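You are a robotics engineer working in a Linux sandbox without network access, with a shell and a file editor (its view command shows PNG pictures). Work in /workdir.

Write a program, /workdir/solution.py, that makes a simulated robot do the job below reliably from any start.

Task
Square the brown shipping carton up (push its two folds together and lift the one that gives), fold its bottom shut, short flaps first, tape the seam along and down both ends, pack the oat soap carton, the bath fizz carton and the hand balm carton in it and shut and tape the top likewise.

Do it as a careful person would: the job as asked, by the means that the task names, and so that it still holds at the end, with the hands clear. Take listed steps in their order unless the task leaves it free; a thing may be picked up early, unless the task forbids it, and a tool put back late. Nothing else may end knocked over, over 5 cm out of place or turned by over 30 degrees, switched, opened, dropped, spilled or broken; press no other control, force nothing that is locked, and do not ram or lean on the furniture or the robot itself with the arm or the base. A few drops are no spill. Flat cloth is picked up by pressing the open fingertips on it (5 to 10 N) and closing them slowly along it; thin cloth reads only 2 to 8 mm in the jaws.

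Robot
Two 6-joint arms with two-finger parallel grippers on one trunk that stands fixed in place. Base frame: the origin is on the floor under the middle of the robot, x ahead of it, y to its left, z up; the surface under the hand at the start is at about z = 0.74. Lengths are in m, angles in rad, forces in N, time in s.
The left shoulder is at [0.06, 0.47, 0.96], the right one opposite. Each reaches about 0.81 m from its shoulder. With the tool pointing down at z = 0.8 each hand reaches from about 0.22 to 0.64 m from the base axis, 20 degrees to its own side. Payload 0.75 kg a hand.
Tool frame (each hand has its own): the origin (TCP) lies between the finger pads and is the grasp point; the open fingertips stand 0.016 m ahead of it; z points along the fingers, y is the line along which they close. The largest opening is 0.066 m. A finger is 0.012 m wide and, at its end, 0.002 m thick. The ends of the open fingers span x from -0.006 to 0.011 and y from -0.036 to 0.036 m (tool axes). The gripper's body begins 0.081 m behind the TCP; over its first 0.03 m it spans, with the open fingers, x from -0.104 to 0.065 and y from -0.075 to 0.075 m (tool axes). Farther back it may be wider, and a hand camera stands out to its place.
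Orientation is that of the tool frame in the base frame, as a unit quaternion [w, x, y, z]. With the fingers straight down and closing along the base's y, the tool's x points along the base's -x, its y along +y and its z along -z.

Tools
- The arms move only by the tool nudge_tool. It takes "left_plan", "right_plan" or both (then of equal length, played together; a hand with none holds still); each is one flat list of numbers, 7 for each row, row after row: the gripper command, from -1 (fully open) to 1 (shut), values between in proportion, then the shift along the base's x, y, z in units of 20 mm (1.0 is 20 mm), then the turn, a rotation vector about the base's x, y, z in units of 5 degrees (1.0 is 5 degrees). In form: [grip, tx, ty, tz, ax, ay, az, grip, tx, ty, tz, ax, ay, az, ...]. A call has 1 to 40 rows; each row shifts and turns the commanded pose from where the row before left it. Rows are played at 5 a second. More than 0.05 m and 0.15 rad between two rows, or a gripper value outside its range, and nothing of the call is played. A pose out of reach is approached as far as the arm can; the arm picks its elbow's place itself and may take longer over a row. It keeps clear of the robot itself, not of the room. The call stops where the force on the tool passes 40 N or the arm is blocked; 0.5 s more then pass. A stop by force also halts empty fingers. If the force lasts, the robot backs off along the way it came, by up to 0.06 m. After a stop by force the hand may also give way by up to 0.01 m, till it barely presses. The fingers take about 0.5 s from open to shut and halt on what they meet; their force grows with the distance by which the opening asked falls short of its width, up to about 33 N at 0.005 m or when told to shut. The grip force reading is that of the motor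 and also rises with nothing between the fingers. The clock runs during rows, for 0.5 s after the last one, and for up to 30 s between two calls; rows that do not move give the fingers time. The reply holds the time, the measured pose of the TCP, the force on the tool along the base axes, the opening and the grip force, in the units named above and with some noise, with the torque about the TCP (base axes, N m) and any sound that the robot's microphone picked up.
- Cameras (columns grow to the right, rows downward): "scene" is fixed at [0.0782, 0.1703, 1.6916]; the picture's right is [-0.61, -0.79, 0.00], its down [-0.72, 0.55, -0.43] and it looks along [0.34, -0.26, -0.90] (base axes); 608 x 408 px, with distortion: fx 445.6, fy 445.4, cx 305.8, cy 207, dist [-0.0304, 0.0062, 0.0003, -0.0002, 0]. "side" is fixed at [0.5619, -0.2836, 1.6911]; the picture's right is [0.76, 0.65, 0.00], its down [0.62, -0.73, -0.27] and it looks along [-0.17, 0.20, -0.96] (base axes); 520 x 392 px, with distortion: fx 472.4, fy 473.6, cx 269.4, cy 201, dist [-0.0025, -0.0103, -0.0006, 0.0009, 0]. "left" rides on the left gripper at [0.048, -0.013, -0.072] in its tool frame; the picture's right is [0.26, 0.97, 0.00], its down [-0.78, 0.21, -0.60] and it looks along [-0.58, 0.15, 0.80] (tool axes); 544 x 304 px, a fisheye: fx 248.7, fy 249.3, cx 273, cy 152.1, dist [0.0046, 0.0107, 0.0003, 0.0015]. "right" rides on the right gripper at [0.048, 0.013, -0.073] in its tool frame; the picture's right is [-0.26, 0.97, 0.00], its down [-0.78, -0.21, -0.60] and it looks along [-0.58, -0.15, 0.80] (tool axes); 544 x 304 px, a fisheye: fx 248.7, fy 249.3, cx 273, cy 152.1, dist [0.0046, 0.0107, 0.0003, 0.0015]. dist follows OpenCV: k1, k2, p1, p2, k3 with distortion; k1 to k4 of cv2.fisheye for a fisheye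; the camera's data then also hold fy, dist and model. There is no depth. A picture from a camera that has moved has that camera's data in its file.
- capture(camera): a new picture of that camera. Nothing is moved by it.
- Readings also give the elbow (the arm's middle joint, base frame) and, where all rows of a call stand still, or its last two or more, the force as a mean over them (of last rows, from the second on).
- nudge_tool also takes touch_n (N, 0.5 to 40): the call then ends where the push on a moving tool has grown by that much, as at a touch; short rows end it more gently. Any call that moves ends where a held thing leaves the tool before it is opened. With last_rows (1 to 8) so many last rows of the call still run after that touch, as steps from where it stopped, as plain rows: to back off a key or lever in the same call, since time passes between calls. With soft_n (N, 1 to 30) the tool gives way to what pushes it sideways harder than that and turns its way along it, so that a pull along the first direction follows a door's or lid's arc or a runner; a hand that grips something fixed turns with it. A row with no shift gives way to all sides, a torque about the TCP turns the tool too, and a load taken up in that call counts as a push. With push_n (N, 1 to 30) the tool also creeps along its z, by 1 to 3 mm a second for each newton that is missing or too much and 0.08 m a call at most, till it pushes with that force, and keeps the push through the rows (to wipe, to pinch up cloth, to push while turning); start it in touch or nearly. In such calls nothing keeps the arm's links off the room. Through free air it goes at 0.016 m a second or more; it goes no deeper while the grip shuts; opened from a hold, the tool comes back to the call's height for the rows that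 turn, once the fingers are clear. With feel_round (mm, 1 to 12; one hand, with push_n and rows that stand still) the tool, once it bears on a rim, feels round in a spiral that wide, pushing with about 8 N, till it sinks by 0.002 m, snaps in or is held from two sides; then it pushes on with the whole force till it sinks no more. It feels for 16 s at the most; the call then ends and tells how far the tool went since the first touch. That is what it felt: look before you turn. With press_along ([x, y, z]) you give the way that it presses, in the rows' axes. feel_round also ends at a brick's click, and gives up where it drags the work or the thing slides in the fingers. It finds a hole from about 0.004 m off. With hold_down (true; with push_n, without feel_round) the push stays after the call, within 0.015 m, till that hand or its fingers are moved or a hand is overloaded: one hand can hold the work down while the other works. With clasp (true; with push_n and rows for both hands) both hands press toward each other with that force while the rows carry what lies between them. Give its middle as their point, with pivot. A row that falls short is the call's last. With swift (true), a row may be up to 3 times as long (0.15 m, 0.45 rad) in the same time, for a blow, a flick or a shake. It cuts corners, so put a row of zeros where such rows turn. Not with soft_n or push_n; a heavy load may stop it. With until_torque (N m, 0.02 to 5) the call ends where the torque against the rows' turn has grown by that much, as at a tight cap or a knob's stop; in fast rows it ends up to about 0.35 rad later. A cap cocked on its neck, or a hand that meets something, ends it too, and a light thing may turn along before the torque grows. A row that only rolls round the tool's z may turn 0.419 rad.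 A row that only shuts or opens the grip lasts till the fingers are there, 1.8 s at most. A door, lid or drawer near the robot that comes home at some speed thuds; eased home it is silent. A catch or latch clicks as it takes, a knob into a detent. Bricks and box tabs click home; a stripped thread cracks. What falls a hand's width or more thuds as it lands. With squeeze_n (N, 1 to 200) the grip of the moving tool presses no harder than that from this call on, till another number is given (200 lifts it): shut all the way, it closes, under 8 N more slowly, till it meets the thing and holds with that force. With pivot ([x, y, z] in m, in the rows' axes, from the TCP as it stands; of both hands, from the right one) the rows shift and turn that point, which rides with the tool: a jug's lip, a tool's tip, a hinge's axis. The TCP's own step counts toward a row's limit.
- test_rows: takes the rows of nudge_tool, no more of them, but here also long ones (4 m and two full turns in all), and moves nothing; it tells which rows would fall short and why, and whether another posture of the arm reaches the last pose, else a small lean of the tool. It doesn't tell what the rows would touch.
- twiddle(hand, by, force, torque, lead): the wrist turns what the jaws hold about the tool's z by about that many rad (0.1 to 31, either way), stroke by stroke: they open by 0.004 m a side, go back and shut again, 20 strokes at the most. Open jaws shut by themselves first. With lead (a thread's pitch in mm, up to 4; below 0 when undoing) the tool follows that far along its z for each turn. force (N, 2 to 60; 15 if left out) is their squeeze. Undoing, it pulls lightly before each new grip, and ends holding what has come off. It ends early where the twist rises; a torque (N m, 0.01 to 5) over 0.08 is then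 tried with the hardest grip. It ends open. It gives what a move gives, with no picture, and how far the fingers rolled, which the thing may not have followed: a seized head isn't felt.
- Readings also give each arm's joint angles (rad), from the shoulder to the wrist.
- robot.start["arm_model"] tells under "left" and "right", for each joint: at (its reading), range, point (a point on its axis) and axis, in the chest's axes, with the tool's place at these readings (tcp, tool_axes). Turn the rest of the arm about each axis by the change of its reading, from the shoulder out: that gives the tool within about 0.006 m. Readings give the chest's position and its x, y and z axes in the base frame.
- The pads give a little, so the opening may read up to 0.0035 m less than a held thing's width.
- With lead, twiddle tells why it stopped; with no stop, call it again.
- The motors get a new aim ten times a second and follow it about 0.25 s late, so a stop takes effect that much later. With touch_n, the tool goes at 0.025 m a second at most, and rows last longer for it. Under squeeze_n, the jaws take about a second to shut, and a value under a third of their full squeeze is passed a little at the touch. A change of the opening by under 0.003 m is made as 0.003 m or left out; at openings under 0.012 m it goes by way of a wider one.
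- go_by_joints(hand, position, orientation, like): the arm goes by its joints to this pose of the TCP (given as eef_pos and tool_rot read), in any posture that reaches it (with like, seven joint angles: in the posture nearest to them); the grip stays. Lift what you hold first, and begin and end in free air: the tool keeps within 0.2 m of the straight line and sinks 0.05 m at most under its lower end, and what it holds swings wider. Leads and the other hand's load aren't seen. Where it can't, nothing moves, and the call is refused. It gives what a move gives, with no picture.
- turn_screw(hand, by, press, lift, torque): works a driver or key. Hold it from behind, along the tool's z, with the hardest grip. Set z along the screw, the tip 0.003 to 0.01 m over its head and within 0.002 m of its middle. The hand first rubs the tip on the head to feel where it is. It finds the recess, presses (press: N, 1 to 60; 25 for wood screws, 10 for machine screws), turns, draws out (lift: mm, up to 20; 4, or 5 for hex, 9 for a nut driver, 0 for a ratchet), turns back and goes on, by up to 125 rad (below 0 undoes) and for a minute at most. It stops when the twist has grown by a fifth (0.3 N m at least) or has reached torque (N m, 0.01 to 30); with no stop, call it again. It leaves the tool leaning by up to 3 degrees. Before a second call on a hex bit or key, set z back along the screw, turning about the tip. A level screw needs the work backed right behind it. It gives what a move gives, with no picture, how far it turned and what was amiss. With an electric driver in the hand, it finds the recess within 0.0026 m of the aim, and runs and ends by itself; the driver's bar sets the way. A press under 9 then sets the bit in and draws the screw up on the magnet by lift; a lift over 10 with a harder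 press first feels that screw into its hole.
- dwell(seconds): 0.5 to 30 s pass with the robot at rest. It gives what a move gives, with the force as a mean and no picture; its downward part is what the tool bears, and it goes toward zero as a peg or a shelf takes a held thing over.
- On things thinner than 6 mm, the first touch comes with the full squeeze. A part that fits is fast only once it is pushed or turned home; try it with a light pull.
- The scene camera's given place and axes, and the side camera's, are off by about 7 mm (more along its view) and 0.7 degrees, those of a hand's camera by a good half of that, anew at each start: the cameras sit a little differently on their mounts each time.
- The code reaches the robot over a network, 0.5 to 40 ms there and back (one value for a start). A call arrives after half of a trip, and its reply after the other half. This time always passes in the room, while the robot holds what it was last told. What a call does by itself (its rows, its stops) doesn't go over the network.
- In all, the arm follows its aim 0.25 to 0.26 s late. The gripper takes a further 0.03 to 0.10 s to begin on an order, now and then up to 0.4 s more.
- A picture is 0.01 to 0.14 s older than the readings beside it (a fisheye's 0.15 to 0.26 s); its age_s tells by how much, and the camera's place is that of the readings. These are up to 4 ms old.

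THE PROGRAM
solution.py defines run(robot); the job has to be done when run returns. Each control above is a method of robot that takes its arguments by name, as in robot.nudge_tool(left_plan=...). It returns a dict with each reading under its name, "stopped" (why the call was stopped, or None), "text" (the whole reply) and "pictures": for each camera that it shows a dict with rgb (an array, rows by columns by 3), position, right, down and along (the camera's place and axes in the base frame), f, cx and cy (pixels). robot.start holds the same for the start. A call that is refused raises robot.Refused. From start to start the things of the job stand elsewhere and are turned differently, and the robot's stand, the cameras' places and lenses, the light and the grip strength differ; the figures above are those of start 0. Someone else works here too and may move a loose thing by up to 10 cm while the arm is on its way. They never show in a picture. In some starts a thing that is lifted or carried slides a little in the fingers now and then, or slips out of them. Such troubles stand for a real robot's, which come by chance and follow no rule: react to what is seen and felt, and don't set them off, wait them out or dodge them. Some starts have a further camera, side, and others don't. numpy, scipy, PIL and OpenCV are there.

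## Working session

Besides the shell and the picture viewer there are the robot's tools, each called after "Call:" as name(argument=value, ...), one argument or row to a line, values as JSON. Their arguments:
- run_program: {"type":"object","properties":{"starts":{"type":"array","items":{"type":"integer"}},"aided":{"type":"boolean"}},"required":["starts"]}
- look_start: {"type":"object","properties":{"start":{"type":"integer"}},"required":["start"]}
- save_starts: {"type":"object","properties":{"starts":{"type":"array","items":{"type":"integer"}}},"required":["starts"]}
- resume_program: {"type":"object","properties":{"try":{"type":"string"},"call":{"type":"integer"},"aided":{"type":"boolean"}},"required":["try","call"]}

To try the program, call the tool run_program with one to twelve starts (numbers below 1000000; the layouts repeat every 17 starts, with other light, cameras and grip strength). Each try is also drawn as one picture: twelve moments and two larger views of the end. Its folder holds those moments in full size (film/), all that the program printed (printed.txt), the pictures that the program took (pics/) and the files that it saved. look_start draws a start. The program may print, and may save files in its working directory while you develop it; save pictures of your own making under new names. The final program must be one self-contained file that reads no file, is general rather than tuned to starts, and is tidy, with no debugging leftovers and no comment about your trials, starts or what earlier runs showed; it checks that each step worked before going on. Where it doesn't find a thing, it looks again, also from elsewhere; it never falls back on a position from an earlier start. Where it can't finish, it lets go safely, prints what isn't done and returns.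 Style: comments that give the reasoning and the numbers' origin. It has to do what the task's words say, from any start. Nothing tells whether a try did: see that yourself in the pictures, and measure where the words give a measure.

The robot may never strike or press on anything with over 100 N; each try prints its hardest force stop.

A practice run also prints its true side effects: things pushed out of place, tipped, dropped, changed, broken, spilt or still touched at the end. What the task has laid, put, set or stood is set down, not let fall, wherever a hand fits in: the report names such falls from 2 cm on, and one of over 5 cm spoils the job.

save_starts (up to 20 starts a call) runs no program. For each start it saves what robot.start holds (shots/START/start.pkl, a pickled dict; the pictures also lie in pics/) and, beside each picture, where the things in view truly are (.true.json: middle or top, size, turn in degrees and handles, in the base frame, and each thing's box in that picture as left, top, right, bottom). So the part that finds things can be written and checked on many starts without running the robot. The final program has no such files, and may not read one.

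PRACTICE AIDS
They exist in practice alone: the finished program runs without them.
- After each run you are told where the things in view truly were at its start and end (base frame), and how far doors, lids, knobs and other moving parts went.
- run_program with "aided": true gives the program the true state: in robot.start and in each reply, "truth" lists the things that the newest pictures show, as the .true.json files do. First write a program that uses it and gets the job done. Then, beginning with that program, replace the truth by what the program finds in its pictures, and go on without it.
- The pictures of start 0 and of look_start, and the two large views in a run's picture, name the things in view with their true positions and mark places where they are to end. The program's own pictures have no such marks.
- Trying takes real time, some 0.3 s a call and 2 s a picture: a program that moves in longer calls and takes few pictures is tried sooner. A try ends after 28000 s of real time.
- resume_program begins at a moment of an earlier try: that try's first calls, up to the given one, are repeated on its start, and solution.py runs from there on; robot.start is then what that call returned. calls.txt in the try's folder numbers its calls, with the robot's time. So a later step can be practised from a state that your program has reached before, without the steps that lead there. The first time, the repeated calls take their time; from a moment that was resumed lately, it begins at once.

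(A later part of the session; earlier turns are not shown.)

```bash
cd /workdir && cat src/60_moving.py src/62_squaring.py src/64_flaps.py
```

```text
# ======================================================================================
# Moving the carton. The two arms share only a small part of the table, so each step first
# has the carton brought to a site that suits it.
#
# A fingertip has a good hold on card when it points within 16 degrees of square at it, or
# when it is tipped so far that the finger's back touches. In between it slides.
# ======================================================================================

SWIVELS, EITHER_WAY = (0, -12, 12, -24, 24), (0, 180)


def sliding(cell, goal, arm, touch, push, swivels=SWIVELS):
    """A hand's way while the carton slides to `goal`, in the frame of its present site:
    above, near, touching, pushing along in stages, and back out."""
    start = cell.carton.frame
    stages = [start.inverse() @ between(start, goal, part) for part in np.linspace(0, 1, 5)]
    coming = [touch.shifted(0.08 * Z - 0.04 * unit(push)), touch.shifted(-0.015 * unit(push)), touch]
    along = [touch.but(push=push).within(stage) for stage in stages]
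    return Way(arm, coming + along + [aim.within(stages[-1]) for aim in coming[::-1]], swivels, EITHER_WAY)


def dragging(cell, goal):
    """The flat carton under the right fingertips. They cannot turn it; they only twist on it."""
    touch = Aim(vec((RIGHT_FOLD - END) / 2, 0, 0.012), slanted(90, 0), WIDEST)
    return [sliding(cell, goal, cell.right, touch, -7 * Z, (0, -45, 45, 90))]


def clasping(cell, goal):
    """The carton's ends between the backs of the fingers, below where the tape comes."""
    lean = 0.085 * np.tan(cell.carton.skew) if cell.carton.posture == "lying" else 0
    spots = (vec(lean - END, 0, 0.085), 35), (vec(lean + END, 0, 0.085), 35)
    if cell.carton.posture == "flat":  # off the middle, where the platform leaves the right hand room
        spots = (vec(-END, 0, 0.002), 32), (vec(RIGHT_FOLD, 0.04, 0.002), 25)
    squeeze = 6 * unit(spots[0][0] - spots[1][0])
    return [sliding(cell, goal, arm, Aim(tip, slanted(90 + 90 * arm.side, slant, 90 * arm.side)), arm.side * squeeze)
            for arm, (tip, slant) in zip(cell.arms, spots)]


def shift(cell, goal, means):
    """Slide the carton over the table to `goal`, and look where it has got to."""
    stance = stand_by(cell, *means(cell, goal))
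    ways = means(cell, goal)
    stance.move({way.arm: way.aims[1] for way in ways}, rest=2)
    cell.trim(*stance.styles, tries=1)
    stance.move({way.arm: way.aims[2:-2] for way in ways}, step=0.008, turn=2.5 * DEG)
    stance.move({way.arm: way.aims[-2:] for way in ways}, step=0.015, rest=0)
    cell.note_carton(cell.carton.but(frame=goal))
    locate(cell, cell.carton)


def choose_site(cell, needs, means):
    """A site with good ease that is not needlessly far, and its ease: by trying at random,
    first round the usual site and then ever closer round the best one."""
    here, best = cell.carton.frame, (-np.inf, None, None)
    outline = here.local(cell.carton.outline())
    for k, scale in enumerate([0, *[1] * 80, *np.geomspace(1, 0.1, 250)]):
        near = needs.usual if k <= 80 else best[1]
        x, y, yaw = (*near.p[:2], near.yaw) + scale * cell.random.normal(size=3) * (0.04, 0.04, 12 * DEG)
        site = on_table(x, y, here.yaw if means is dragging else yaw)
        floor = best[0] + apart(here, site)
        ease = cell.ease(needs, site, floor) if floor < 1 else floor
        if ease > floor:
            # The way there needs only half as much ease as the work.
            passed = [here.local(between(here, site, part).world(outline)) for part in (0.5, 0.75)]
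            ease = min(ease, 2 * cell.ease(Needs(means(cell, site), np.vstack(passed)), here, floor / 2))
        if ease > floor:
            best = ease - apart(here, site), site, ease
    return best[1:]


def bring(cell, needs, means=clasping, least=0.15):
    """Try to have the carton stand where `needs` are met with at least that ease."""
    for _ in range(5):
        now = cell.ease(needs, cell.carton.frame)
        site, best = choose_site(cell, needs, means) if now < 0.55 else (None, 0)
        if now > max(least, 0.6 * best) or best < least:
            break
        shift(cell, site, means)
    return cell.ease(needs, cell.carton.frame) > least
# ======================================================================================
# Squaring the carton up, and rolling it over
# ======================================================================================

OVERBENT = 135 * DEG  # the creases spring back by some 45 degrees, so the walls go this far


def at_left_fold(out=0.0, up=0.0, push=0.0, slant=30):
    """Fingertips as a stop for the left fold. Pressed to the table, they cannot ride over it."""
    return Aim(vec(-END - out, 0, up), slanted(0, slant, -90), push=vec(push, 0, 0 if up else -4))


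def at_right_fold(angle, out=0.0, up=0.0, push=0.0):
    """Fingertips on the right fold, which swings about the far end of the wall on the table.

    At first they must meet the edge of the upper layer, 9 mm up; the lower one only locks.
    """
    tip = vec(RIGHT_FOLD - 0.15, 0, 0.009 + up) + (0.15 + out) * (Ry(-angle) @ X)
    return Aim(tip, slanted(180, min(45, 22 + 0.3 * angle / DEG), 90), push=-push * X)


def in_the_notch(angle, out=0.0, press=0.0):
    """The same fold has become a corner, with a notch between the edges of its two walls."""
    return at_right_fold(angle, out, up=-0.005).but(push=-press * vec(0.25, 0, 1))


def squaring_needs(cell):
    stages = [Carton(BASE, "lying", skew=90 * DEG - angle) for angle in DEG * vec(2, 20, 40, 90, 135)]
    rising = [in_the_notch(angle) for angle in np.linspace(0, OVERBENT, 4)[1:]]
    return Needs([Way(cell.left, [at_left_fold(0.04, 0.1), at_left_fold(0.012), at_left_fold(slant=38)], SWIVELS[:3], EITHER_WAY),
                  Way(cell.right, [at_right_fold(0, 0.03, 0.1), at_right_fold(0, 0.012), *rising], SWIVELS[:3], EITHER_WAY)],
                 np.vstack([stage.outline() for stage in stages]), on_table(0.39, -0.16, -85 * DEG))


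def prise_open(cell, stance):
    """Push the folds together and lift the right one, until the layers part."""
    left, right = cell.arms

    def squeeze(angle, force, up):
        stance.move({left: at_left_fold(push=force), right: at_right_fold(angle * DEG, up=up, push=force)}, step=0.005, rest=2)
        if max(length(arm.tip - arm.aim.tip) for arm in cell.arms) > 0.02:
            raise Trouble("a fingertip slipped off its fold")
        return length(right.tip - left.tip)

    # The layer's edge is 3.5 mm thick, which is too fine for the pictures: feel for the table.
    stance.move({left: at_left_fold(0.012, 0.02), right: at_right_fold(0, 0.015, 0.02)})
    stance.move({left: [at_left_fold(0.007, 0.003), at_left_fold(0.006)],
                 right: [at_right_fold(0, 0.015, -0.005), at_right_fold(0, 0.015, -0.009).but(push=-5 * Z)]}, step=0.005, rest=2)
    level = stance.tip(right)[2] - 0.0007
    for height, force in (0, 19), (0.001, 22), (-0.001, 22), (0, 26), (0.0015, 26), (-0.0015, 26):
        stance.move({left: at_left_fold(0.003), right: at_right_fold(0, 0.005, level + height)}, step=0.005, rest=2)
        cell.trim(right, within=0.0005, tries=4, only=Z)
        stance.move({right: at_right_fold(0, -0.006, level + height)}, step=0.004, rest=0)
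        squeeze(0, 8, level + height)
        span = squeeze(0, force, level + height)
        # The folds come 5 mm closer by 20 degrees, unless the carton only tilts as a whole.
        if squeeze(20, 0.7 * force, level + height) < span - 0.0027:
            return
        squeeze(0, 8, level + height)
    raise Trouble("the fold did not give")


def square(cell):
    """Open the carton into a tube, and bend its walls on past square."""
    left, right = cell.arms
    needs = squaring_needs(cell)
    if not bring(cell, needs, dragging, least=0.4):
        # It has to be turned as well, which takes both hands: first drag it into their reach.
        bring(cell, Needs(clasping(cell, cell.carton.frame), Carton(BASE).outline(), needs.usual), dragging)
        bring(cell, needs)
    stance = stand_by(cell, *needs.ways)
    prise_open(cell, stance)
    # The left hand leans back as its wall comes up. Then it has to leave, and the right one
    # pins the carton to the table.
    stance.move({left: [at_left_fold(push=5, slant=slant) for slant in (30, 33, 36, 38, 38, 38)],
                 right: [*(at_right_fold(angle * DEG, push=5) for angle in (30, 45, 60)),
                         at_right_fold(72 * DEG, up=-0.003, push=4), in_the_notch(85 * DEG).but(push=-4 * X),
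                         in_the_notch(85 * DEG, press=14)]}, step=0.005, rest=2)
    if length(right.tip - right.aim.tip) > 0.02:
        raise Trouble("the walls did not come up")
    cell.bear(right, Z)
    stance.move({left: [at_left_fold(0.005, 0.003, slant=38), at_left_fold(0.03, 0.03, slant=38), at_left_fold(0.09, 0.25)]}, rest=0)
    stance.move({right: [in_the_notch(angle, press=press) for angle, press in zip(np.linspace(85 * DEG, OVERBENT, 9),
                                                                                  np.linspace(14, 8, 9))]}, step=0.007, rest=20)
    stance.move({right: [in_the_notch(angle, out) for angle, out in zip(np.linspace(OVERBENT, 70 * DEG, 7),
                                                                        np.geomspace(0.001, 0.06, 7))]}, step=0.01)
    cell.note_carton(Carton(stance.site, "lying", skew=4 * DEG))
    locate(cell, cell.carton)


def rolling(cell):
    """Ways for two hands that clasp the end walls, and roll the carton just clear of the table.

    A quarter turn stands it up from lying, and half a turn takes it from there to upright.
    The axis lies so that the carton's weight helps: it ends hanging under the fingertips.
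    """
    carton = cell.carton
    if carton.posture == "lying":
        axis, angles = vec(HALF_WIDTH * np.sin(carton.skew), -0.02, HALF_WIDTH + CARD / 2), np.arange(0, -91, -15)
    else:
        axis, angles = vec(0, 0, (DEPTH + FLAP) / 2), np.arange(-90, -271, -15)
    corners = carton.shape().reshape(-1, 3) - axis
    heights = [0.008 - (corners @ Rx((angle - angles[0]) * DEG).T)[:, 2].min() for angle in angles]
    stages = [(angles[0], axis[2]), *zip(angles, heights), (angles[-1], heights[-1] - 0.008)]
    ways = []
    for arm in cell.arms:
        # The hands point 12 degrees down from square at their walls, to keep off the table.
        along = [Aim(vec(axis[0] + arm.side * END, axis[1], height),
                     turned(carton.skew * Rx(angle * DEG) @ Y) @ slanted(90 + 90 * arm.side, 78, -arm.side * angle),
                     push=-7 * arm.side * X) for angle, height in stages]
        coming, going = ([aim.but(push=0 * X).shifted(vec(arm.side * out, 0, up))
                          for out, up in ((0.05, 0.1), (0.015, 0.003), (0, 0))] for aim in (along[0], along[-1]))
        ways.append(Way(arm, coming + along + going[::-1], spins=(0, -90 * arm.side, 180)))
    swept = np.vstack([(carton.frame.local(carton.outline()) - axis) @ Rx((angle - angles[0]) * DEG).T + (*axis[:2], height)
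                       for angle, height in stages[1::2]])
    return Needs(ways, swept, on_table(0.37, -0.2, -90 * DEG))


def roll(cell):
    needs = rolling(cell)
    bring(cell, needs)
    stance = stand_by(cell, *needs.ways)
    ways = rolling(cell).ways
    stance.move({way.arm: way.aims[1] for way in ways}, rest=2)
    cell.trim(*cell.arms)
    stance.move({way.arm: way.aims[2:4] for way in ways}, step=0.005, rest=2)
    stance.move({way.arm: way.aims[4:-3] for way in ways}, step=0.008, rest=3)
    stance.move({way.arm: way.aims[-3:] for way in ways}, step=0.01, rest=0)
    middle = (ways[0].aims[-3].tip + ways[1].aims[-3].tip) / 2 * (1, 1, 0)
    frame = stance.site @ Frame(middle, np.eye(3))
    if cell.carton.posture == "lying":
        cell.note_carton(Carton(frame, "bottom up", skew=cell.carton.skew))
    else:
        cell.note_carton(Carton(frame, "upright", skew=-cell.carton.skew))
    locate(cell, cell.carton)
# ======================================================================================
# Folding the flaps. Aims are given in the frame of the carton's mouth, at the hinges' height.
# Opposite flaps are pushed at the same time, so that the light carton stays where it is.
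# ======================================================================================

def on_flap(hinge, out, angle, radius, off, force):
    """A point `off` a flap's outer face and a force square onto it, at an angle in degrees."""
    along = np.cos(angle * DEG) * Z - np.sin(angle * DEG) * out
    normal = np.cos(angle * DEG) * out + np.sin(angle * DEG) * Z
    return hinge + radius * along + off * normal, -force * normal


def at_short_flap(arm, angle, off=0.003, force=0.0, gap=None, radius=0.05):
    """The inner finger on the flap. The outer one passes down just outside the end wall."""
    gap = gap or np.interp(angle, (100, 130), (WIDEST, 0.054))
    out, R = arm.side * X, slanted(90 + 90 * arm.side, 22, 90 * arm.side)
    point, push = on_flap(HALF_LENGTH * out - UNDER * Z, out, angle, radius, off, force)
    return Aim(point + gap / 2 * R[:, 1] * np.sign(R[:, 1] @ out), R, gap, push)


def tucking(cell):
    return [Way(arm, [at_short_flap(arm, 0, 0.03, radius=0.11), *(at_short_flap(arm, angle, 0.015) for angle in (0, 60, 130)),
                      at_short_flap(arm, 90, 0.06)], spins=EITHER_WAY) for arm in cell.arms]


def at_long_flap(arm, angle, off=0.006, force=0.0, radius=0.055):
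    """The left hand, shut, has the far flap. The right one's open fingers keep the carton straight."""
    out = -arm.side * Y
    point, push = on_flap(HALF_WIDTH * out, out, angle, radius, off, force)
    return Aim(point, slanted(90, 28, 180), WIDEST, push) if arm.side > 0 else Aim(point, slanted(-55, 35), 0, push)


# The left hand astride the seam, holding both flaps for the tape to begin; then waiting
# aside; then pinning the carton beside the tape.
ASTRIDE = Aim(vec(-0.04, 0, CARD / 2), slanted(-35, 35), WIDEST)
ASIDE = Aim(vec(-0.01, 0.12, 0.06), slanted(-70, 48), WIDEST)
PINNING = ASIDE.but(tip=vec(0, 0.047, CARD / 2))


def folding(cell):
    after = {cell.left: [ASTRIDE, ASTRIDE.shifted(0.04 * Z), ASIDE, PINNING], cell.right: []}
    return [Way(arm, [at_long_flap(arm, 0, 0.035, radius=0.1), *(at_long_flap(arm, angle, 0.015) for angle in (0, 45, 90)),
                      *after[arm]]) for arm in cell.arms]


def at_the_mouth(cell, ways):
    """The same ways in the carton's own frame."""
    return [replace(way, aims=[aim.shifted(cell.carton.rim * Z) for aim in way.aims]) for way in ways]


def closing_needs(cell):
    return Needs(at_the_mouth(cell, [taping(cell), *folding(cell), *tucking(cell)]),
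                 cell.carton.frame.local(cell.carton.outline()), on_table(0.36, -0.13, -32 * DEG))


def stand_at_the_mouth(cell, ways):
    stance = stand_by(cell, *at_the_mouth(cell, ways))
    stance.site = cell.carton.mouth
    return stance


def tuck(cell):
    """Fold the short flaps in so far that they spring back to level, where they let the long ones pass.

    They come back by 60 to 70 degrees. So from 130 degrees on, each hand pinches its flap against
    the end wall: first to a gap that means 160 degrees, and if that proves too little, closer.
    """
    for closest in 0.022, 0.016, 0.011:
        stance = stand_at_the_mouth(cell, tucking(cell))
        stance.move({arm: at_short_flap(arm, 0, 0.016) for arm in cell.arms}, rest=2)
        cell.trim(*cell.arms)
        for angles in (0, 10, 20, 30, 45), (60, 75, 90), (100, 110, 120, 130):
            stance.move({arm: [at_short_flap(arm, angle, force=min(4, angle / 5)) for angle in angles] for arm in cell.arms},
                        step=0.005, rest=2)
            cell.trim(*cell.arms, tries=1, within=0.004)
        for angle, gap in zip((140, 148, 155, 160), np.geomspace(0.046, closest, 4)):
            stance.move({arm: at_short_flap(arm, angle, gap=gap) for arm in cell.arms}, step=0.004, rest=3, squeeze_n=12)
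        stance.move({arm: at_short_flap(arm, 130) for arm in cell.arms}, step=0.006, rest=2)
        stance.move({way.arm: [at_short_flap(way.arm, 90, 0.02), way.aims[-1], way.aims[0]] for way in tucking(cell)}, step=0.01)
        locate(cell, cell.carton.but(flaps=TUCKED))
        if cell.carton.flaps[:2].min() > 83 * DEG:
            return
    raise Trouble("the short flaps do not stay down")


def fold(cell):
    """Fold the long flaps down. They spring back, so the left hand stays on them."""
    left, right = cell.arms
    stance = stand_at_the_mouth(cell, folding(cell))
    stance.move({arm: at_long_flap(arm, 0, 0.014) for arm in cell.arms}, rest=2)
    cell.trim(left, right)
    for angles in (0, 8, 16), (23, 30), (40, 50), (60, 70), (80, 90):
        stance.move({arm: [at_long_flap(arm, angle, force=np.clip((angle - rest) / 3, 0, 6)) for angle in angles]
                     for arm, rest in zip((right, left), cell.carton.flaps[2:] / DEG)}, step=0.005, rest=2)
        cell.trim(left, right, tries=1, within=0.003)
    for arm in cell.arms:
        arm.bias = np.zeros(6)
    # The right hand shuts to make room, and pins the carton while the left one slides astride.
    stance.move({right: at_long_flap(right, 90, CARD / 2, 4, 0.047).but(gap=0), left: at_long_flap(left, 90, force=5)}, step=0.004, rest=2)
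    stance.move({right: at_long_flap(right, 90, CARD / 2, 12, 0.047).but(gap=0)})
    lightly = ASTRIDE.but(push=-4 * Z).shifted(0.004 * Z)
    stance.move({left: [lightly.but(gap=0).shifted(vec(0.01, 0.02, 0)), lightly.but(gap=0.04), lightly]}, step=0.004, turn=3 * DEG, rest=2)
    stance.move({left: ASTRIDE.but(push=-14 * Z)}, rest=2)
    cell.bear(left, Z)
    stance.move({right: [at_long_flap(right, 90, 0.02, 0, 0.04).but(gap=0),
                         at_long_flap(right, 90, 0.1, radius=-0.02).shifted(0.06 * X)]}, step=0.012)
    cell.note_carton(cell.carton.but(flaps=SHUT))
    locate(cell, cell.carton)
    if cell.carton.flaps[2:].min() < 80 * DEG:
        raise Trouble("a long flap is not down")
```

```bash
cd /workdir && cat src/66_taping.py src/68_packing.py src/80_job.py dev/hooks.py
```

```text
# ======================================================================================
# The tape gun. Gripped at the front of its handle, it swings down between the pads until
# the handle meets the hand's bracket. So it stands upright under a slanting hand.
# ======================================================================================

def gun_grip(droop, along=0.0, across=0.0, deeper=0.0):
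    """The gun's frame in the tool's axes, by its droop in degrees and its shift in the fingers."""
    R = Ry(-droop * DEG) @ Rx(np.pi)
    return Frame(-R @ vec(along - 0.185, HANDLE[1] + across, -0.017 - deeper), R)


FLAT, DROOP = 3, 49  # degrees: as the gun is picked up, and at the stop
HANGING = gun_grip(DROOP)
ROLL_RIMS = np.vstack([ring(0.054, ROLL + 0.026 * Z), ring(0.054, ROLL - 0.024 * Z)])
GUN_POINTS = np.vstack([*(block.skin() for block in gun_blocks(BASE)[1:]), ROLL_RIMS[:, 0]])


def at_the_gun(cell, hanging=(DROOP,)):
    """The way in the lying gun's frame, from above down to the grip. On the last part of it the
    gun's nose rests on the table and the gun turns in the fingers."""
    def aim(tilt, droop, up=0.0):
        hand = Frame(up * Z, Ry(tilt * DEG)) @ gun_grip(droop, *hanging[1:]).inverse()
        return Aim(hand.p, hand.R)

    turning = [aim(tilt, FLAT + (hanging[0] - FLAT) * (tilt / 28) ** 1.5, 0.0001 * tilt) for tilt in (28, 21, 14, 7, 0)]
    return Way(cell.right, [aim(28, hanging[0], 0.06), *turning], (0, 6, -6, 12, -12), touches=("gun",))


def spot_gun(cell):
    views = []
    for reach in 0.15, 0.2, 0.3, 0.4:
        for _ in range(2):
            views += cell.look(cell.right, cell.gun(*ROLL), 0.28, views)
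        gun = find_gun(views, cell.gun(*HANDLE), reach)
        if gun:
            return cell.note_gun(on_table(*gun.p[:2], gun.yaw, GUN_HEIGHT))
    raise Trouble("cannot find the tape gun")


def hold_gun(cell):
    """See how the gun sits in the hand, and from now on aim with its roller."""
    right, view = cell.right, View(cell, cell.right)
    shape = np.vstack([GUN_SHAPE, ROLL_RIMS])
    numbers, found, _ = max((fit(lambda *n: (view.hand @ gun_grip(*n)).world(shape), (DROOP, along, 0, 0), (4, 0.008, 0.001, 0.005),
                                 tones([view]), (16, 12, 8, 5, 3)) for along in (0, -0.012, 0.012)), key=lambda result: result[1])
    cell.hanging = numbers if found > 0.3 else (DROOP,)
    grip = gun_grip(*cell.hanging)
    right.contact, right.load, right.held = grip.p, (grip(*GUN_MIDDLE), GUN_WEIGHT), grip.world(GUN_POINTS)
    if found <= 0.3 or abs(numbers[0] - DROOP) > 10 or length(numbers[1:]) > 0.015:
        raise Trouble("the tape gun does not sit well in the hand")
    return grip


def fetch_gun(cell):
    right = cell.right
    spot_gun(cell)
    way = at_the_gun(cell)
    grasp = way.aims[-1].but(gap=0.05)
    stance = Stance(cell, cell.gun, replace(way, aims=[grasp.shifted(0.09 * Z), *way.aims[::-1]]))
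    still_there(View(cell, right), cell.gun, GUN_SHAPE, "tape gun")
    stance.move({right: grasp.shifted(0.04 * Z)}, rest=2)
    cell.trim(right)
    stance.move({right: grasp}, step=0.008, rest=2)
    cell.trim(right)
    cell.grip(right, 0, squeeze_n=16)  # half the full squeeze lets the gun's own weight turn it
    if not 0.015 < right.gap < 0.028:
        raise Trouble("the fingers missed the tape gun's handle")
    del cell.things["gun"]
    cell.hanging, right.held = (DROOP,), HANGING.world(GUN_POINTS)
    stance.move({right: way.aims[::-1]}, step=0.008, rest=5)
    cell.grip(right, 0, squeeze_n=200)
    hold_gun(cell)


def return_gun(cell):
    """Lay the gun down where it was picked up, and see that it lies there."""
    right, way = cell.right, at_the_gun(cell, cell.hanging)
    held, right.held = right.held, None
    _, style, bend = cell.judge(way, cell.gun)
    right.held = held
    aims = [aim.within(cell.gun, *style) for aim in way.aims]
    cell.travel({right: (aims[0], bend)})
    cell.trim(right, tries=1)
    cell.move({right: aims[1:3]}, step=0.008, rest=0)
    right.contact, right.load = np.zeros(3), None
    cell.move({right: aims[3:]}, step=0.006, rest=2)
    cell.trim(right, only=Z)
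    cell.hanging = right.held = None
    cell.grip(right, 0.05)
    cell.note_gun(cell.gun)
    cell.move({right: right.aim.shifted(0.09 * Z)}, step=0.012)


def roller_at(u, z, lean=0.0, push=(0, 0), grip=HANGING):
    """The aim that has the roller there, over the seam. The gun leans (degrees) toward -u."""
    hand = Frame(vec(u, 0, z), Ry((90 - lean) * DEG) @ Rx(90 * DEG)) @ grip.inverse()
    return Aim(hand.p, hand.R, 0.0, vec(push[0], 0, push[1]))


def taping(cell):
    stages = ((0.17, -0.03, 0), (0.145, -0.05, 0), (0.126, 0.016, 0), (0, 0.016, 0), (-0.1, 0.016, 0), (-0.1, 0.016, 25),
              (-0.1, 0.016, 50), (-0.13, -0.065, 50), (-0.15, -0.065, 40), (-0.15, 0.03, 40))
    return Way(cell.right, [roller_at(*stage) for stage in stages], holds=HANGING.world(GUN_POINTS))


def run_tape(cell):
    """Roll the tape up one end wall, along the seam and down the other end wall, and cut it.

    It sticks only where the roller has pressed it with some 5 N. The left hand holds the carton
    against that, and steps aside once the first 60 mm of tape keep the flaps down.
    """
    left, right = cell.arms
    stance = Stance(cell, cell.carton.mouth, taping(cell))
    stance.styles[left] = 0, 0
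    grip, wall, top = hold_gun(cell), END + ROLLER, CARD / 2 + ROLLER

    def roll_to(*stages, exact=None, step=0.005):
        stance.move({right: [roller_at(*stage, grip=grip) for stage in stages]}, step=step, turn=2.5 * DEG, rest=2)
        if exact is not None:
            cell.trim(right, within=0.003, only=stance.site.R @ exact)

    roll_to((wall + 0.02, -0.048))
    cell.trim(right)
    cell.sounds = ""
    roll_to((wall, -0.048), (wall, -0.048, 0, (-7, 0)))
    roll_to((wall, -0.04, 0, (-7, 2)), (wall, -0.003, 0, (-6, 2)), exact=Z)
    # A roller that presses on a corner jumps off it to either side, so corners are taken lightly.
    roll_to((wall, top + 0.002, 0, (-2, 2)), exact=Z)
    roll_to((END - 0.006, top + 0.002, 0, (-1, 0)), exact=X)
    roll_to((END - 0.008, top, 0, (-1, -8)))
    cell.bear(right, Z)
    roll_to((0.05, top, 0, (-2, -8)))
    cell.move({left: [left.aim.but(push=0 * Z), left.aim.but(push=0 * Z).shifted(0.04 * Z)]}, step=0.01, rest=0)
    left.bias = np.zeros(6)
    stance.move({left: ASIDE}, step=0.015)
    for u in -0.02, -0.095:
        cell.bear(right, Z)
        roll_to((u, top, 0, (-2, -8)))
    roll_to(*((-0.095, top, lean, (0, -7)) for lean in range(10, 51, 10)))
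    cell.bear(right, Z)
    stance.move({left: [PINNING.shifted(0.01 * Z), PINNING, PINNING.but(push=-14 * Z)]}, step=0.008, rest=2)
    cell.bear(left, Z)
    roll_to((0.002 - END, top, 50, (-1, -7)), exact=X)
    roll_to((-wall - 0.003, top - 0.003, 50, (-1, 0)), exact=X)
    roll_to((-wall - 0.002, -0.01, 50, (0, -1)), exact=Z)
    roll_to((-wall, -0.01, 50, (6, -1)), (-wall, -0.044, 50, (6, -2)), exact=Z)
    # Raising the handle brings the blade down on the taut tape. Any lower on the wall, the
    # roll would meet the carton's edge first.
    cell.sounds = ""
    for lean, z in zip(range(47, 28, -3), np.linspace(-0.045, -0.048, 7)):
        roll_to((-wall, z, lean, (5, -2)))
        if "snap" in cell.sounds:
            break
    else:
        raise Trouble("the tape was not cut")
    roll_to((-wall, z, lean), (-0.155, -0.055, lean), (-0.155, 0.06, 30), step=0.012)
    cell.move({left: [left.aim.but(push=0 * Z), left.aim.but(push=0 * Z).shifted(0.05 * Z)]}, step=0.01, rest=0)


def tape_holds(cell):
    """Whether stuck tape, which is deep orange, covers the seam and 30 mm of both end walls."""
    mouth, views = cell.carton.mouth, []
    for arm in cell.arms:
        views += cell.look(arm, mouth(arm.side * 0.07, 0, 0), 0.25, side=mouth.R @ vec(arm.side, 0, 1.1), cone=0.35)
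    walls = [(vec(side * END, 0, -down), side * X) for side in (-1, 1) for down in (0.01, 0.02, 0.03)]
    for spot, normal in walls + [(vec(u, 0, CARD / 2), Z) for u in np.linspace(-0.1, 0.1, 11)]:
        across = mouth.world(spot + np.outer((-0.008, 0, 0.008, -0.05, -0.042, 0.042, 0.05), Y))
        contrasts = [0]
        for view in views:
            (warmth,), (valid,) = view.read(view.warmth, view.pixels(across)[None])
            if unit(view.eye.p - across[1]) @ mouth.R @ normal > 0.15 and valid[:3].all() and valid[3:].any():
                contrasts.append(np.median(warmth[:3]) - np.median(warmth[3:][valid[3:]]))
        if max(contrasts) < 0.2:
            return False
    return True


def seal(cell):
    fold(cell)
    fetch_gun(cell)
    run_tape(cell)
    return_gun(cell)
    locate(cell, cell.carton.but(taped=True))
    if not tape_holds(cell):
        raise Trouble("the tape does not cover the seam and both ends")
    cell.sealed.append(cell.carton.posture)
# ======================================================================================
# Packing. Only the left hand reaches the goods and only the right one the carton's inside,
# so each pack is handed on by way of a spot on the table.
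# ======================================================================================

STAGING = Frame(vec(-0.21, -0.03, 0), Rz(90 * DEG))  # in the carton's frame
GENTLY = 9  # newtons: a hard grip would dent the packs

# The hand (187 x 150 mm) is wider than the carton. Its rail goes in along u, and it slants so
# that the bracket stays above the far flap. That leaves room for two packs side by side, with
# the third on top, all clear of the circles that the short flaps will sweep.
# For each pack: the fingertips' last place in the carton's frame, the hand's slant, and how
# far down the fingers hold the pack.
BERTHS = {"oat soap carton": (vec(-0.031, 0.038, 0.039), 25, 0.013),
          "bath fizz carton": (vec(0.029, 0.038, 0.039), 25, 0.017),
          "hand balm carton": (vec(0.0, 0.016, 0.066), 10, 0.018)}


def at_the_good(arm, name, half, slant, depth=0.02, along=0.0):
    """The way down to a pack, in a frame at its middle. The first aim gives a good view of it."""
    grip = Aim(vec(along, 0, half[2] - depth), slanted(0, slant), min(WIDEST, 2 * half[1] + 0.016))
    return Way(arm, [grip.shifted(grip.R @ vec(0.02, 0, -0.1)), grip.shifted((depth + 0.015) * Z), grip], touches=(name,))


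def at_the_berth(cell, name, half):
    """The right hand's ways to the pack and into the carton.

    It grips the pack so far off its middle that this ends 6 mm short of the far wall. On the
    way down, first the pack keeps off the far flap's edge, then the rail off the short flap's,
    and then the pack off its neighbour.
    """
    (u, v, z), slant, depth = BERTHS[name]
    middle = min(v, HALF_WIDTH - CARD / 2 - 0.006 - half[0])
    shy, aside = min(middle, 0.012), 0.005 * np.sign(u)
    tips = ((u - aside, v - shy, 0.24), (u - aside, v - shy, 0.18), (u - aside, v, 0.15), (u - aside, v, 0.088),
            (u + aside, v, 0.075), (u + aside, v, z), (u, v, z))
    return (at_the_good(cell.right, name, half, slant, depth, v - middle),
            Way(cell.right, [Aim(vec(*tip), slanted(90, slant)) for tip in tips]))


def packing_needs(cell):
    ways = []
    for name, (_, size) in GOODS.items():
        staged = Frame(STAGING(0, 0, size[2] / 2), STAGING.R)
        fetching, stowing = at_the_berth(cell, name, size / 2)
        ways += [stowing] + [replace(way, aims=[aim.within(staged) for aim in way.aims], touches=("carton", *GOODS))
                             for way in (fetching, replace(at_the_good(cell.left, name, size / 2, 15), swivels=EITHER_WAY))]
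    spot = Block(vec(-0.075, -0.035, 0), vec(0.075, 0.035, 0.01), STAGING)
    return Needs(ways, np.vstack([cell.carton.frame.local(cell.carton.outline()), spot.skin()]), on_table(0.37, -0.26, -90 * DEG))


def spot_good(cell, name):
    """Find a pack on the table, near where it was last: with the nearer hand, then with both."""
    near, views = cell.things[name][0].frame.p, []
    arms = sorted(cell.arms, key=lambda arm: length(arm.shoulder - near))
    floor = TABLE + BOARD[2] * (cell.things["board"][0].distance(near) < 0.03)
    for reach, lookers in (0.06, arms[:1] * 2), (0.15, arms), (0.25, arms), (0.4, arms):
        for arm in lookers:
            views += cell.look(arm, near, 0.2 + reach / 2, views)
        good = find_good(views, name, near, reach, floor, cell.carton.frame.world(cell.carton.shape()))
        if good:
            cell.things[name] = [good]
            return good
    raise Trouble(f"cannot find the {name}")


def either_end(cell, way, frame):
    """A pack is the same from both ends: the ease of the better one, and the frame turned to it."""
    return max(((min(1, cell.judge(way, site)[0]), site) for site in (frame, Frame(frame.p, frame.R @ Rz(np.pi)))),
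               key=lambda choice: choice[0])


def pick_up(cell, name, way, site):
    """Grip a pack and lift it. Returns its frame in the tool's axes."""
    arm, half = way.arm, cell.things[name][0].half
    stance = Stance(cell, site, way)
    stance.site = still_there(View(cell, arm), site, cuboid(2 * half), name)
    for aim, step in zip(way.aims[1:], (0.02, 0.008)):
        stance.move({arm: aim}, step=step, rest=2)
        cell.trim(arm)
    cell.grip(arm, 0, squeeze_n=GENTLY)
    if abs(arm.gap - 2 * half[1]) > 0.006:
        raise Trouble(f"the fingers missed the {name}")
    grip = arm.frame.inverse() @ stance.site
    arm.held = Block(-half, half, grip).skin()
    del cell.things[name]
    cell.move({arm: arm.aim.shifted(0.07 * Z)}, step=0.012)
    return grip


def put_down(cell, arm, name, half, grip):
    """Open the fingers just enough, and note where that leaves the pack."""
    cell.things[name] = [Block(-half, half, arm.frame @ grip)]
    arm.held = None
    cell.grip(arm, min(WIDEST, 2 * half[1] + 0.012))


def stage(cell, name):
    """The left hand takes a pack to the staging spot, with the least slant that reaches both."""
    left, good = cell.left, cell.things[name][0]
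    spot = cell.carton.frame @ Frame(STAGING(0, 0, good.half[2]), STAGING.R)
    choices = []
    for slant in 0, 15, 25, 35:
        way = at_the_good(left, name, good.half, slant)
        (first, source), (second, goal) = either_end(cell, way, good.frame), either_end(cell, way, spot)
        choices.append((min(first, second) - slant / 200, way, source, goal))
    _, way, source, goal = max(choices, key=lambda choice: choice[0])
    grip = pick_up(cell, name, way, source)
    _, near, down = (aim.but(gap=0) for aim in way.aims)
    held, left.held = left.held, None
    bend = cell.judge(way, goal)[2]
    left.held = held
    cell.travel({left: (down.shifted(0.07 * Z).within(goal), bend)})
    for aim, step in (near, 0.012), (down.shifted(0.001 * Z), 0.006):
        cell.move({left: aim.within(goal)}, step=step, rest=2)
        cell.trim(left)
    put_down(cell, left, name, good.half, grip)
    cell.move({left: left.aim.shifted(0.08 * Z)}, rest=0)


def stow(cell, name, fetching, stowing, site):
    """The right hand takes a pack into the carton."""
    right, half = cell.right, cell.things[name][0].half
    grip = pick_up(cell, name, fetching, site)
    stance = stand_by(cell, stowing)
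    cell.trim(right)
    stance.move({right: stowing.aims[1:5]}, step=0.01, rest=2)
    cell.trim(right, only=stance.site.R @ X)
    stance.move({right: stowing.aims[5:]}, step=0.005, rest=2)
    put_down(cell, right, name, half, grip)
    stance.move({right: [stowing.aims[k].but(gap=right.aim.gap) for k in (3, 0)]}, step=0.012, rest=0)


def lies_inside(cell, name):
    """Whether the pack's colour shows on the carton's floor, seen from straight above."""
    carton = cell.carton
    views = cell.look(cell.right, carton.frame(0, 0, 0.05), 0.3, cone=0.15)
    found = patches(painted(views, GOODS[name][0]), carton.frame.p, 0.12, TABLE + 0.05)
    return any((np.abs(carton.frame.local(patch.mean(0))[:2]) < (HALF_LENGTH, HALF_WIDTH)).all() for patch in found)


def pack(cell, name):
    bring(cell, packing_needs(cell))
    for _ in range(3):
        good = spot_good(cell, name)
        fetching, stowing = at_the_berth(cell, name, good.half)
        ease, site = either_end(cell, fetching, good.frame)
        if ease > 0.15:
            stow(cell, name, fetching, stowing, site)
            if lies_inside(cell, name):
                del cell.things[name]
                return cell.packed.append(name)
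        else:
            stage(cell, name)
    raise Trouble(f"the {name} did not get into the carton")
# ======================================================================================
# The job
# ======================================================================================

def close(cell):
    bring(cell, closing_needs(cell))
    if cell.carton.flaps[:2].min() < 83 * DEG:
        tuck(cell)
    seal(cell)


def steps_left(cell):
    """What is still to do, judged by what was last seen: pairs of a description and a step."""
    carton = cell.carton
    early = carton is None or carton.posture in ("flat", "lying")
    steps = (("finding the things", take_stock, carton is None),
             ("squaring the carton up", square, early and (not carton or carton.posture == "flat" or abs(carton.skew) > 9 * DEG)),
             ("standing it on its top", roll, early),
             ("closing its bottom", close, "bottom up" not in cell.sealed),
             ("turning it over", roll, early or carton.posture == "bottom up"),
             *((f"packing the {name}", partial(pack, name=name), name not in cell.packed) for name in GOODS),
             ("closing its top", close, "upright" not in cell.sealed))
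    return [(what, step) for what, step, due in steps if due]
"""dev only: logging, saved views, marks"""
import prog,pickle,time,os,traceback,sys
from prog import *
np.set_printoptions(precision=4,suppress=True,linewidth=200)
S=dict(n=0,truth={},fresh=set(),t=0,views=0)
LOG=open('log.txt','a')
def log(*a): print(*a,file=LOG); LOG.flush()
def f(v,n=0): return '['+' '.join(f'{a:.{n}f}' for a in np.atleast_1d(v))+']'
def state(a): return f"{a.name[0]}{f(a.tip,3)} e{f(-a.miss[:3]*1e3)}{f(turn_of(a.frame.R@a.aim.R.T)/DEG)} F{f(a.force)} w{a.gap*1e3:.0f}"
def who():
    fr=sys._getframe(2)
    while fr.f_code.co_name in('move','call','travel','follow','roll_to','trim','grip','park','__init__','<lambda>','<genexpr>','<listcomp>') and fr.f_back: fr=fr.f_back
    return f'{fr.f_code.co_name}:{fr.f_lineno}'
def carton():
    o=[]
    for k,t in sorted(S['truth'].items()):
        if k not in S['fresh']: continue
        if k=='C': o.append(f"C{t['centre']} y{t['yaw']:.0f} t{t['tilt']:.0f}")
        elif not k.startswith('C') and ('gun' in k or S.get('goods')) and 'board' not in k: o.append(f"{k[:4]}{t['centre']} y{t.get('yaw',0):.0f} t{t.get('tilt',0):.0f}")
        elif k.startswith('C ') and 'now' in t: o.append(k.split()[1][:1]+k.split()[2][0].upper()+f"{t['now']:.0f}")
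    return ' '.join(o)
_call=Rig.call
def call(s,control,**k):
    w=who()
    try: r=_call(s,control,**k)
    except Trouble as e: log('REFUSED',w,e); raise
    S['n']+=1; S['t']=r.get('time',S['t']); S['fresh']=set()
    for t in r.get('truth') or []: n=t['name'].replace('brown shipping carton','C').strip(); S['truth'][n]=t; S['fresh'].add(n)
    arms=[a for a in s.arms if a.name+'_plan' in k or k.get('hand')==a.name]
    extra=[l for l in r['text'].split('\n') if not l.startswith(('left_','right_','chest','time','left joints','right joints','stop'))] if control!='capture' else [carton()]
    log(f"#{S['n']} {control[:2]} {w} t{S['t']:.0f}",' | '.join(state(a) for a in arms),r.get('stopped') or '',*extra)
    if control=='nudge_tool' and S.get('watch') and any(w.startswith(x) for x in S['watch']):
        p=_call(s,'capture',camera='scene'); S['n']+=1; cv2.imwrite(f"s{S['n']:04d}.png",p['pictures']['scene']['rgb'][...,::-1]); S['fresh']=set()
        for t in p.get('truth') or []: n=t['name'].replace('brown shipping carton','C').strip(); S['truth'][n]=t; S['fresh'].add(n)
        T=truth_site(S['truth'],s.carton.posture); M=s.carton.mouth; R=s.right; g=S['truth'].get('red tape gun')
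        log(f"      {S['n']} C",f(s.carton.frame.local(T.p)[:2]*1e3),f"{wrapped(T.yaw-M.yaw,np.pi)/DEG:.0f} t{S['truth']['C']['tilt']:.0f}",'R',f(M.local(R.frame(*R.contact))*1e3),f(R.force@M.R),'L',f(M.local(s.left.tip)*1e3),f(s.left.force@M.R),
            *(['gun err',f((g['centre']-(R.frame@gun_grip(*s.hanging))(-.1448,.0503,0))@M.R*1e3),f((g['handles'][0]-(R.frame@gun_grip(*s.hanging))(-.238,.033,0))@M.R*1e3)] if R.held is not None and g else []))
    return r
Rig.call=call
Rig.__getstate__=lambda s:{k:v for k,v in s.__dict__.items() if k!='robot'}
_init=View.__init__
def init(s,rig,arm,*a,**k):
    _init(s,rig,arm,*a,**k); s.truth={n:S['truth'][n] for n in S['fresh']}; s.n=S['n']; s.lag=(arm.q-arm.wanted,arm.slack.copy()); s.miss=arm.tip-arm.aim.tip
    pickle.dump(s,open(f"v{S['n']:04d}_{arm.name}.pkl",'wb'))
View.__init__=init
def peek(rig,cam='scene'):
    r=rig.call('capture',camera=cam); cv2.imwrite(f"s{S['n']:04d}.png",r['pictures'][cam]['rgb'][...,::-1])
def mark(name,obj): log(f"MARK {name} call {S['n']}"); pickle.dump((obj,S),open(f'mark_{name}.pk','wb'))
def unmark(path):
    obj,s=pickle.load(open(path,'rb')); S.update(s); return obj
import glob,contextlib
def resume(robot,run,name):
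    """the mark of that run whose joint readings match robot.start"""
    best=None
    for p in glob.glob(f'/workdir/runs/{run}*/mark_{name}.pk'):
        c,s=pickle.load(open(p,'rb'))
        d=sum(np.abs(np.delete(robot.start[a.name+'_joint angles'],2)-a.angles).sum() for a in c.arms)
        if best is None or d<best[0]: best=(d,c,s,p)
    d,c,s,p=best; S.update(s); c.robot=robot; log('resume',p,round(d,4)); assert d<.05
    c.things['platform']=Rig(robot).things['platform']
    return c
@contextlib.contextmanager
def guard(cell):
    try: yield
    except Trouble as e: log('TROUBLE',e); print('TROUBLE',e)
_fc=prog.find_carton
def truth_site(T,posture):
    t=T.get('C')
    if not t: return None
    F=on_table(*t['centre'][:2],t['yaw']*DEG)
    return F if posture in('flat','lying') else F@Frame(.077*Y,np.eye(3))
def find_carton(views,expected,*a,**k):
    t=time.time(); r=_fc(views,expected,*a,**k); c=r[0]; T=truth_site(S['truth'],c.posture)
    log(f"   find {c.posture} n{len(views)} {a} found {r[1]:.2f} at {f(c.frame.p[:2]*1e3)} {c.frame.yaw/DEG:.1f} off {f(expected.frame.local(c.frame.p)[:2]*1e3)} {wrapped(c.frame.yaw-expected.frame.yaw)/DEG:.1f}",f"truth {f(T.local(c.frame.p)[:2]*1e3)} {wrapped(c.frame.yaw-T.yaw,np.pi)/DEG:.1f}" if T else '',f'h{r[2]*1e3:.1f} skew {c.skew/DEG:.1f} flaps {f(c.flaps/DEG)} {time.time()-t:.1f}s'); return r
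prog.find_carton=find_carton
_fit=prog.fit_carton
def fit_carton(views,guess,spread):
    r=_fit(views,guess,spread); c=r[0]
    if spread<.005:
        T=truth_site(S['truth'],c.posture)
        log(f"   confirm {c.posture} found {r[1]:.2f} off {f(guess.frame.local(c.frame.p)[:2]*1e3,1)} {wrapped(c.frame.yaw-guess.frame.yaw)/DEG:.1f}",f"truth {f(T.local(c.frame.p)[:2]*1e3)} {wrapped(c.frame.yaw-T.yaw,np.pi)/DEG:.1f}" if T else '')
    return r
prog.fit_carton=fit_carton
_hg=prog.hold_gun
def hold_gun(cell):
    try: return _hg(cell)
    finally: log('   grip',f(np.r_[cell.hanging[0],np.array(cell.hanging[1:])*1e3],1))
prog.hold_gun=hold_gun

_st=prog.still_there
def still_there(view,frame,shape,name):
    try: r=_st(view,frame,shape,name)
    except Trouble:
        n,fd,_=fit(lambda *n:(frame@Frame(vec(*n[:3]),Rz(n[3]))).world(shape),np.zeros(4),(.003,.003,.001,DEG),tones([view]),(12,8,5,3)); log('   NOT there',name,f(n*1e3,1),round(fd,2)); raise
    t=S['truth'].get(name); log('   there',name[:4],f(frame.local(r.p)*1e3,1),f"{wrapped(r.yaw-frame.yaw)/DEG:.1f}",*(['truth',f((r.p-t['centre'])*1e3),f"{wrapped(r.yaw-t['yaw']*DEG,np.pi)/DEG:.1f}"] if t else [])); return r
prog.still_there=still_there
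def steps(cell):
    """the job without recovery, with a mark after each step"""
    T=time.time()
    with guard(cell):
        while steps_left(cell):
            what,step=steps_left(cell)[0]; log('STEP',what,f'wall {time.time()-T:.0f}s'); step(cell); peek(cell); mark(f"{S['n']}",cell)
        cell.park(*cell.arms); peek(cell); print('done')
    log(f'wall {time.time()-T:.0f}s')
for _n in ('tuck','fold','fetch_gun','run_tape'):
    def _w(cell,_f=getattr(prog,_n),_n=_n): _f(cell); log('DID',_n); mark(f"{S['n']}",cell)
    setattr(prog,_n,_w)
```

```bash
cd /workdir && cat vv st && ls runs | tail -5 && ./vv 719 732 3 1 && cat runs/063*/printed.txt | tail -30 | cut -c1-300
```

```text
#!/usr/bin/env python3
# vv lo hi [cols] [scale] [run]: montage of saved views (and scene peeks) of the last run
import sys
exec(open('/workdir/dev/ld.py').read())
a=sys.argv[1:]; d=rundirs(a[4])[0] if len(a)>4 else sorted(glob.glob('/workdir/runs/*'))[-1]
it=[(v.n,bgr(v,f'{v.n} {v.arm.name}')) for v in views_of(d,int(a[0]),int(a[1]))]
it+=[(n,cv2.putText(cv2.imread(p),str(n),(4,16),0,.55,(0,255,255),1)) for p in glob.glob(d+'/s0*.png') for n in [int(p[-8:-4])] if int(a[0])<=n<=int(a[1])]
sheet([i for _,i in sorted(it,key=lambda x:x[0])],int(a[2]) if len(a)>2 else 3,float(a[3]) if len(a)>3 else .8)
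#!/bin/bash
# st [run]: compact log (no travel, no looks)
d=$(ls -d /workdir/runs/${1:-}* | tail -1)
grep -v " go \| ca init\|nu init\|nu look\|nu stand_by" $d/log.txt | cut -c1-${W:-170}
059_start8
060_start8
061_start8
062_start8
063_start8
done
```

View /workdir/v/m.png

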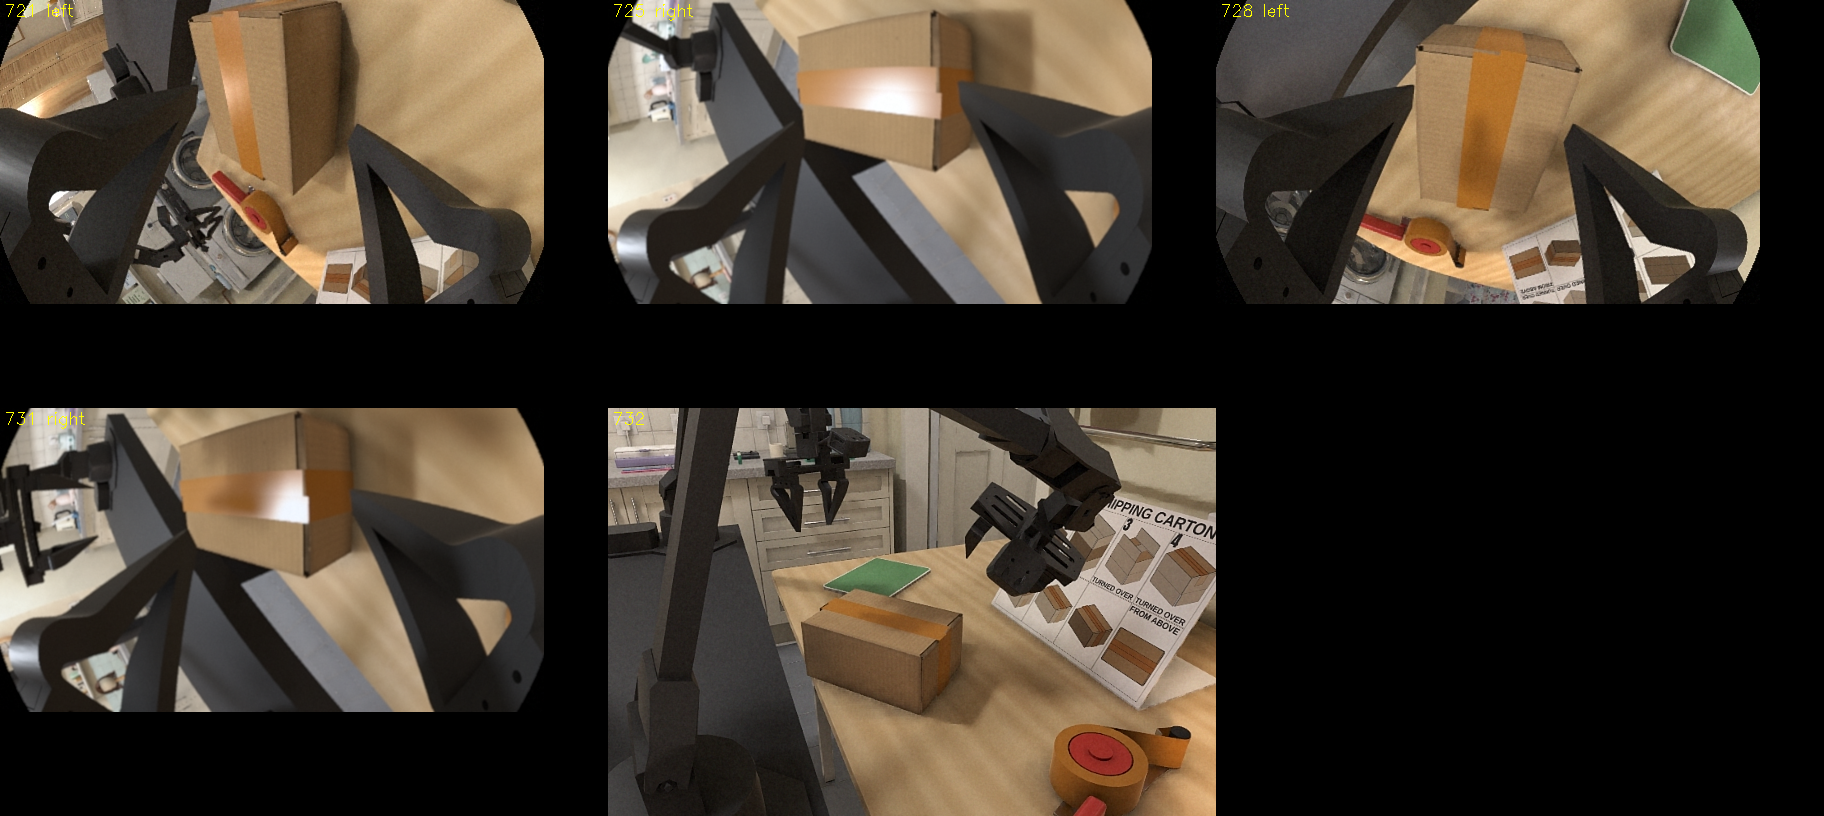

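```bash
cd /workdir && W=200 ./st 063 | sed -n '/^#679/,/^#709/p'; grep -n "snap\|rip" runs/060*/log.txt runs/061*/log.txt | cut -c1-220
```

```text
runs/060_start8/log.txt:7:   grip [50.0 4.2 1.2 -1.3]
runs/060_start8/log.txt:11:#266 nu run_tape:1737 t366 r[0.480 -0.205 1.051] e[-8 7 2][0 1 0] F[6 -2 -4] w22  heard: rip
runs/060_start8/log.txt:12:#267 nu run_tape:1738 t369 r[0.480 -0.202 1.101] e[-8 14 7][2 1 0] F[3 -2 -6] w22  heard: rip
runs/060_start8/log.txt:16:#271 nu run_tape:1742 t375 r[0.471 -0.199 1.114] e[5 5 1][1 -1 -1] F[3 0 12] w22  heard: rip
runs/060_start8/log.txt:18:#273 nu run_tape:1744 t379 r[0.420 -0.168 1.113] e[-2 4 2][0 -0 -0] F[4 1 5] w22  heard: rip, rip
runs/060_start8/log.txt:21:#276 nu run_tape:1750 t388 r[0.360 -0.129 1.113] e[-5 4 2][1 0 -0] F[4 1 6] w22  heard: rip, rip
runs/060_start8/log.txt:22:#277 nu run_tape:1750 t392 r[0.296 -0.089 1.113] e[-7 3 1][0 1 -0] F[1 0 0] w22  heard: rip, rip
runs/060_start8/log.txt:23:#278 nu run_tape:1751 t399 r[0.177 -0.011 1.075] e[-0 -0 1][-0 -0 0] F[0 -2 2] w22  heard: rip, rip
runs/060_start8/log.txt:28:#283 nu run_tape:1755 t409 r[0.159 -0.000 1.070] e[-1 -1 -0][-0 -0 0] F[1 -4 1] w22  heard: rip
runs/060_start8/log.txt:32:#287 nu run_tape:1758 t417 r[0.161 0.002 1.005] e[11 -7 1][0 -0 -1] F[-4 4 -3] w23  heard: rip
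runs/061_start8/log.txt:7:   grip [50.2 4.4 1.2 -1.0]
runs/061_start8/log.txt:11:#266 nu run_tape:1737 t366 r[0.481 -0.205 1.050] e[-9 7 1][0 1 1] F[8 -1 -3] w22  heard: rip
runs/061_start8/log.txt:12:#267 nu run_tape:1738 t369 r[0.480 -0.203 1.098] e[-9 13 4][1 1 0] F[3 -2 -6] w22  heard: rip
runs/061_start8/log.txt:17:#272 nu run_tape:1742 t376 r[0.473 -0.203 1.113] e[5 -1 2][0 -0 -0] F[3 -1 10] w22  heard: rip
runs/061_start8/log.txt:19:#274 nu run_tape:1744 t380 r[0.422 -0.170 1.113] e[-1 1 2][0 0 0] F[4 1 6] w22  heard: rip, rip
runs/061_start8/log.txt:22:#277 nu run_tape:1750 t389 r[0.363 -0.132 1.113] e[-3 2 2][1 1 -0] F[2 2 5] w22  heard: rip, rip
runs/061_start8/log.txt:23:#278 nu run_tape:1750 t393 r[0.298 -0.090 1.113] e[-5 3 2][1 1 -0] F[2 2 4] w22  heard: rip, rip
runs/061_start8/log.txt:24:#279 nu run_tape:1751 t400 r[0.180 -0.013 1.075] e[1 -1 1][-0 0 1] F[0 -2 2] w22  heard: rip, rip
runs/061_start8/log.txt:29:#284 nu run_tape:1755 t410 r[0.164 -0.003 1.070] e[2 -4 -1][-0 -0 0] F[0 -3 2] w22  heard: rip
runs/061_start8/log.txt:34:#289 nu run_tape:1758 t419 r[0.161 0.002 1.014] e[10 -8 0][0 -0 -1] F[-3 3 -3] w23  heard: rip
runs/061_start8/log.txt:36:#290 nu cut_tape:1767 t420 r[0.167 -0.001 1.014] e[11 -8 -3][-0 -1 -2] F[-4 6 -5] w23  heard: snap
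```

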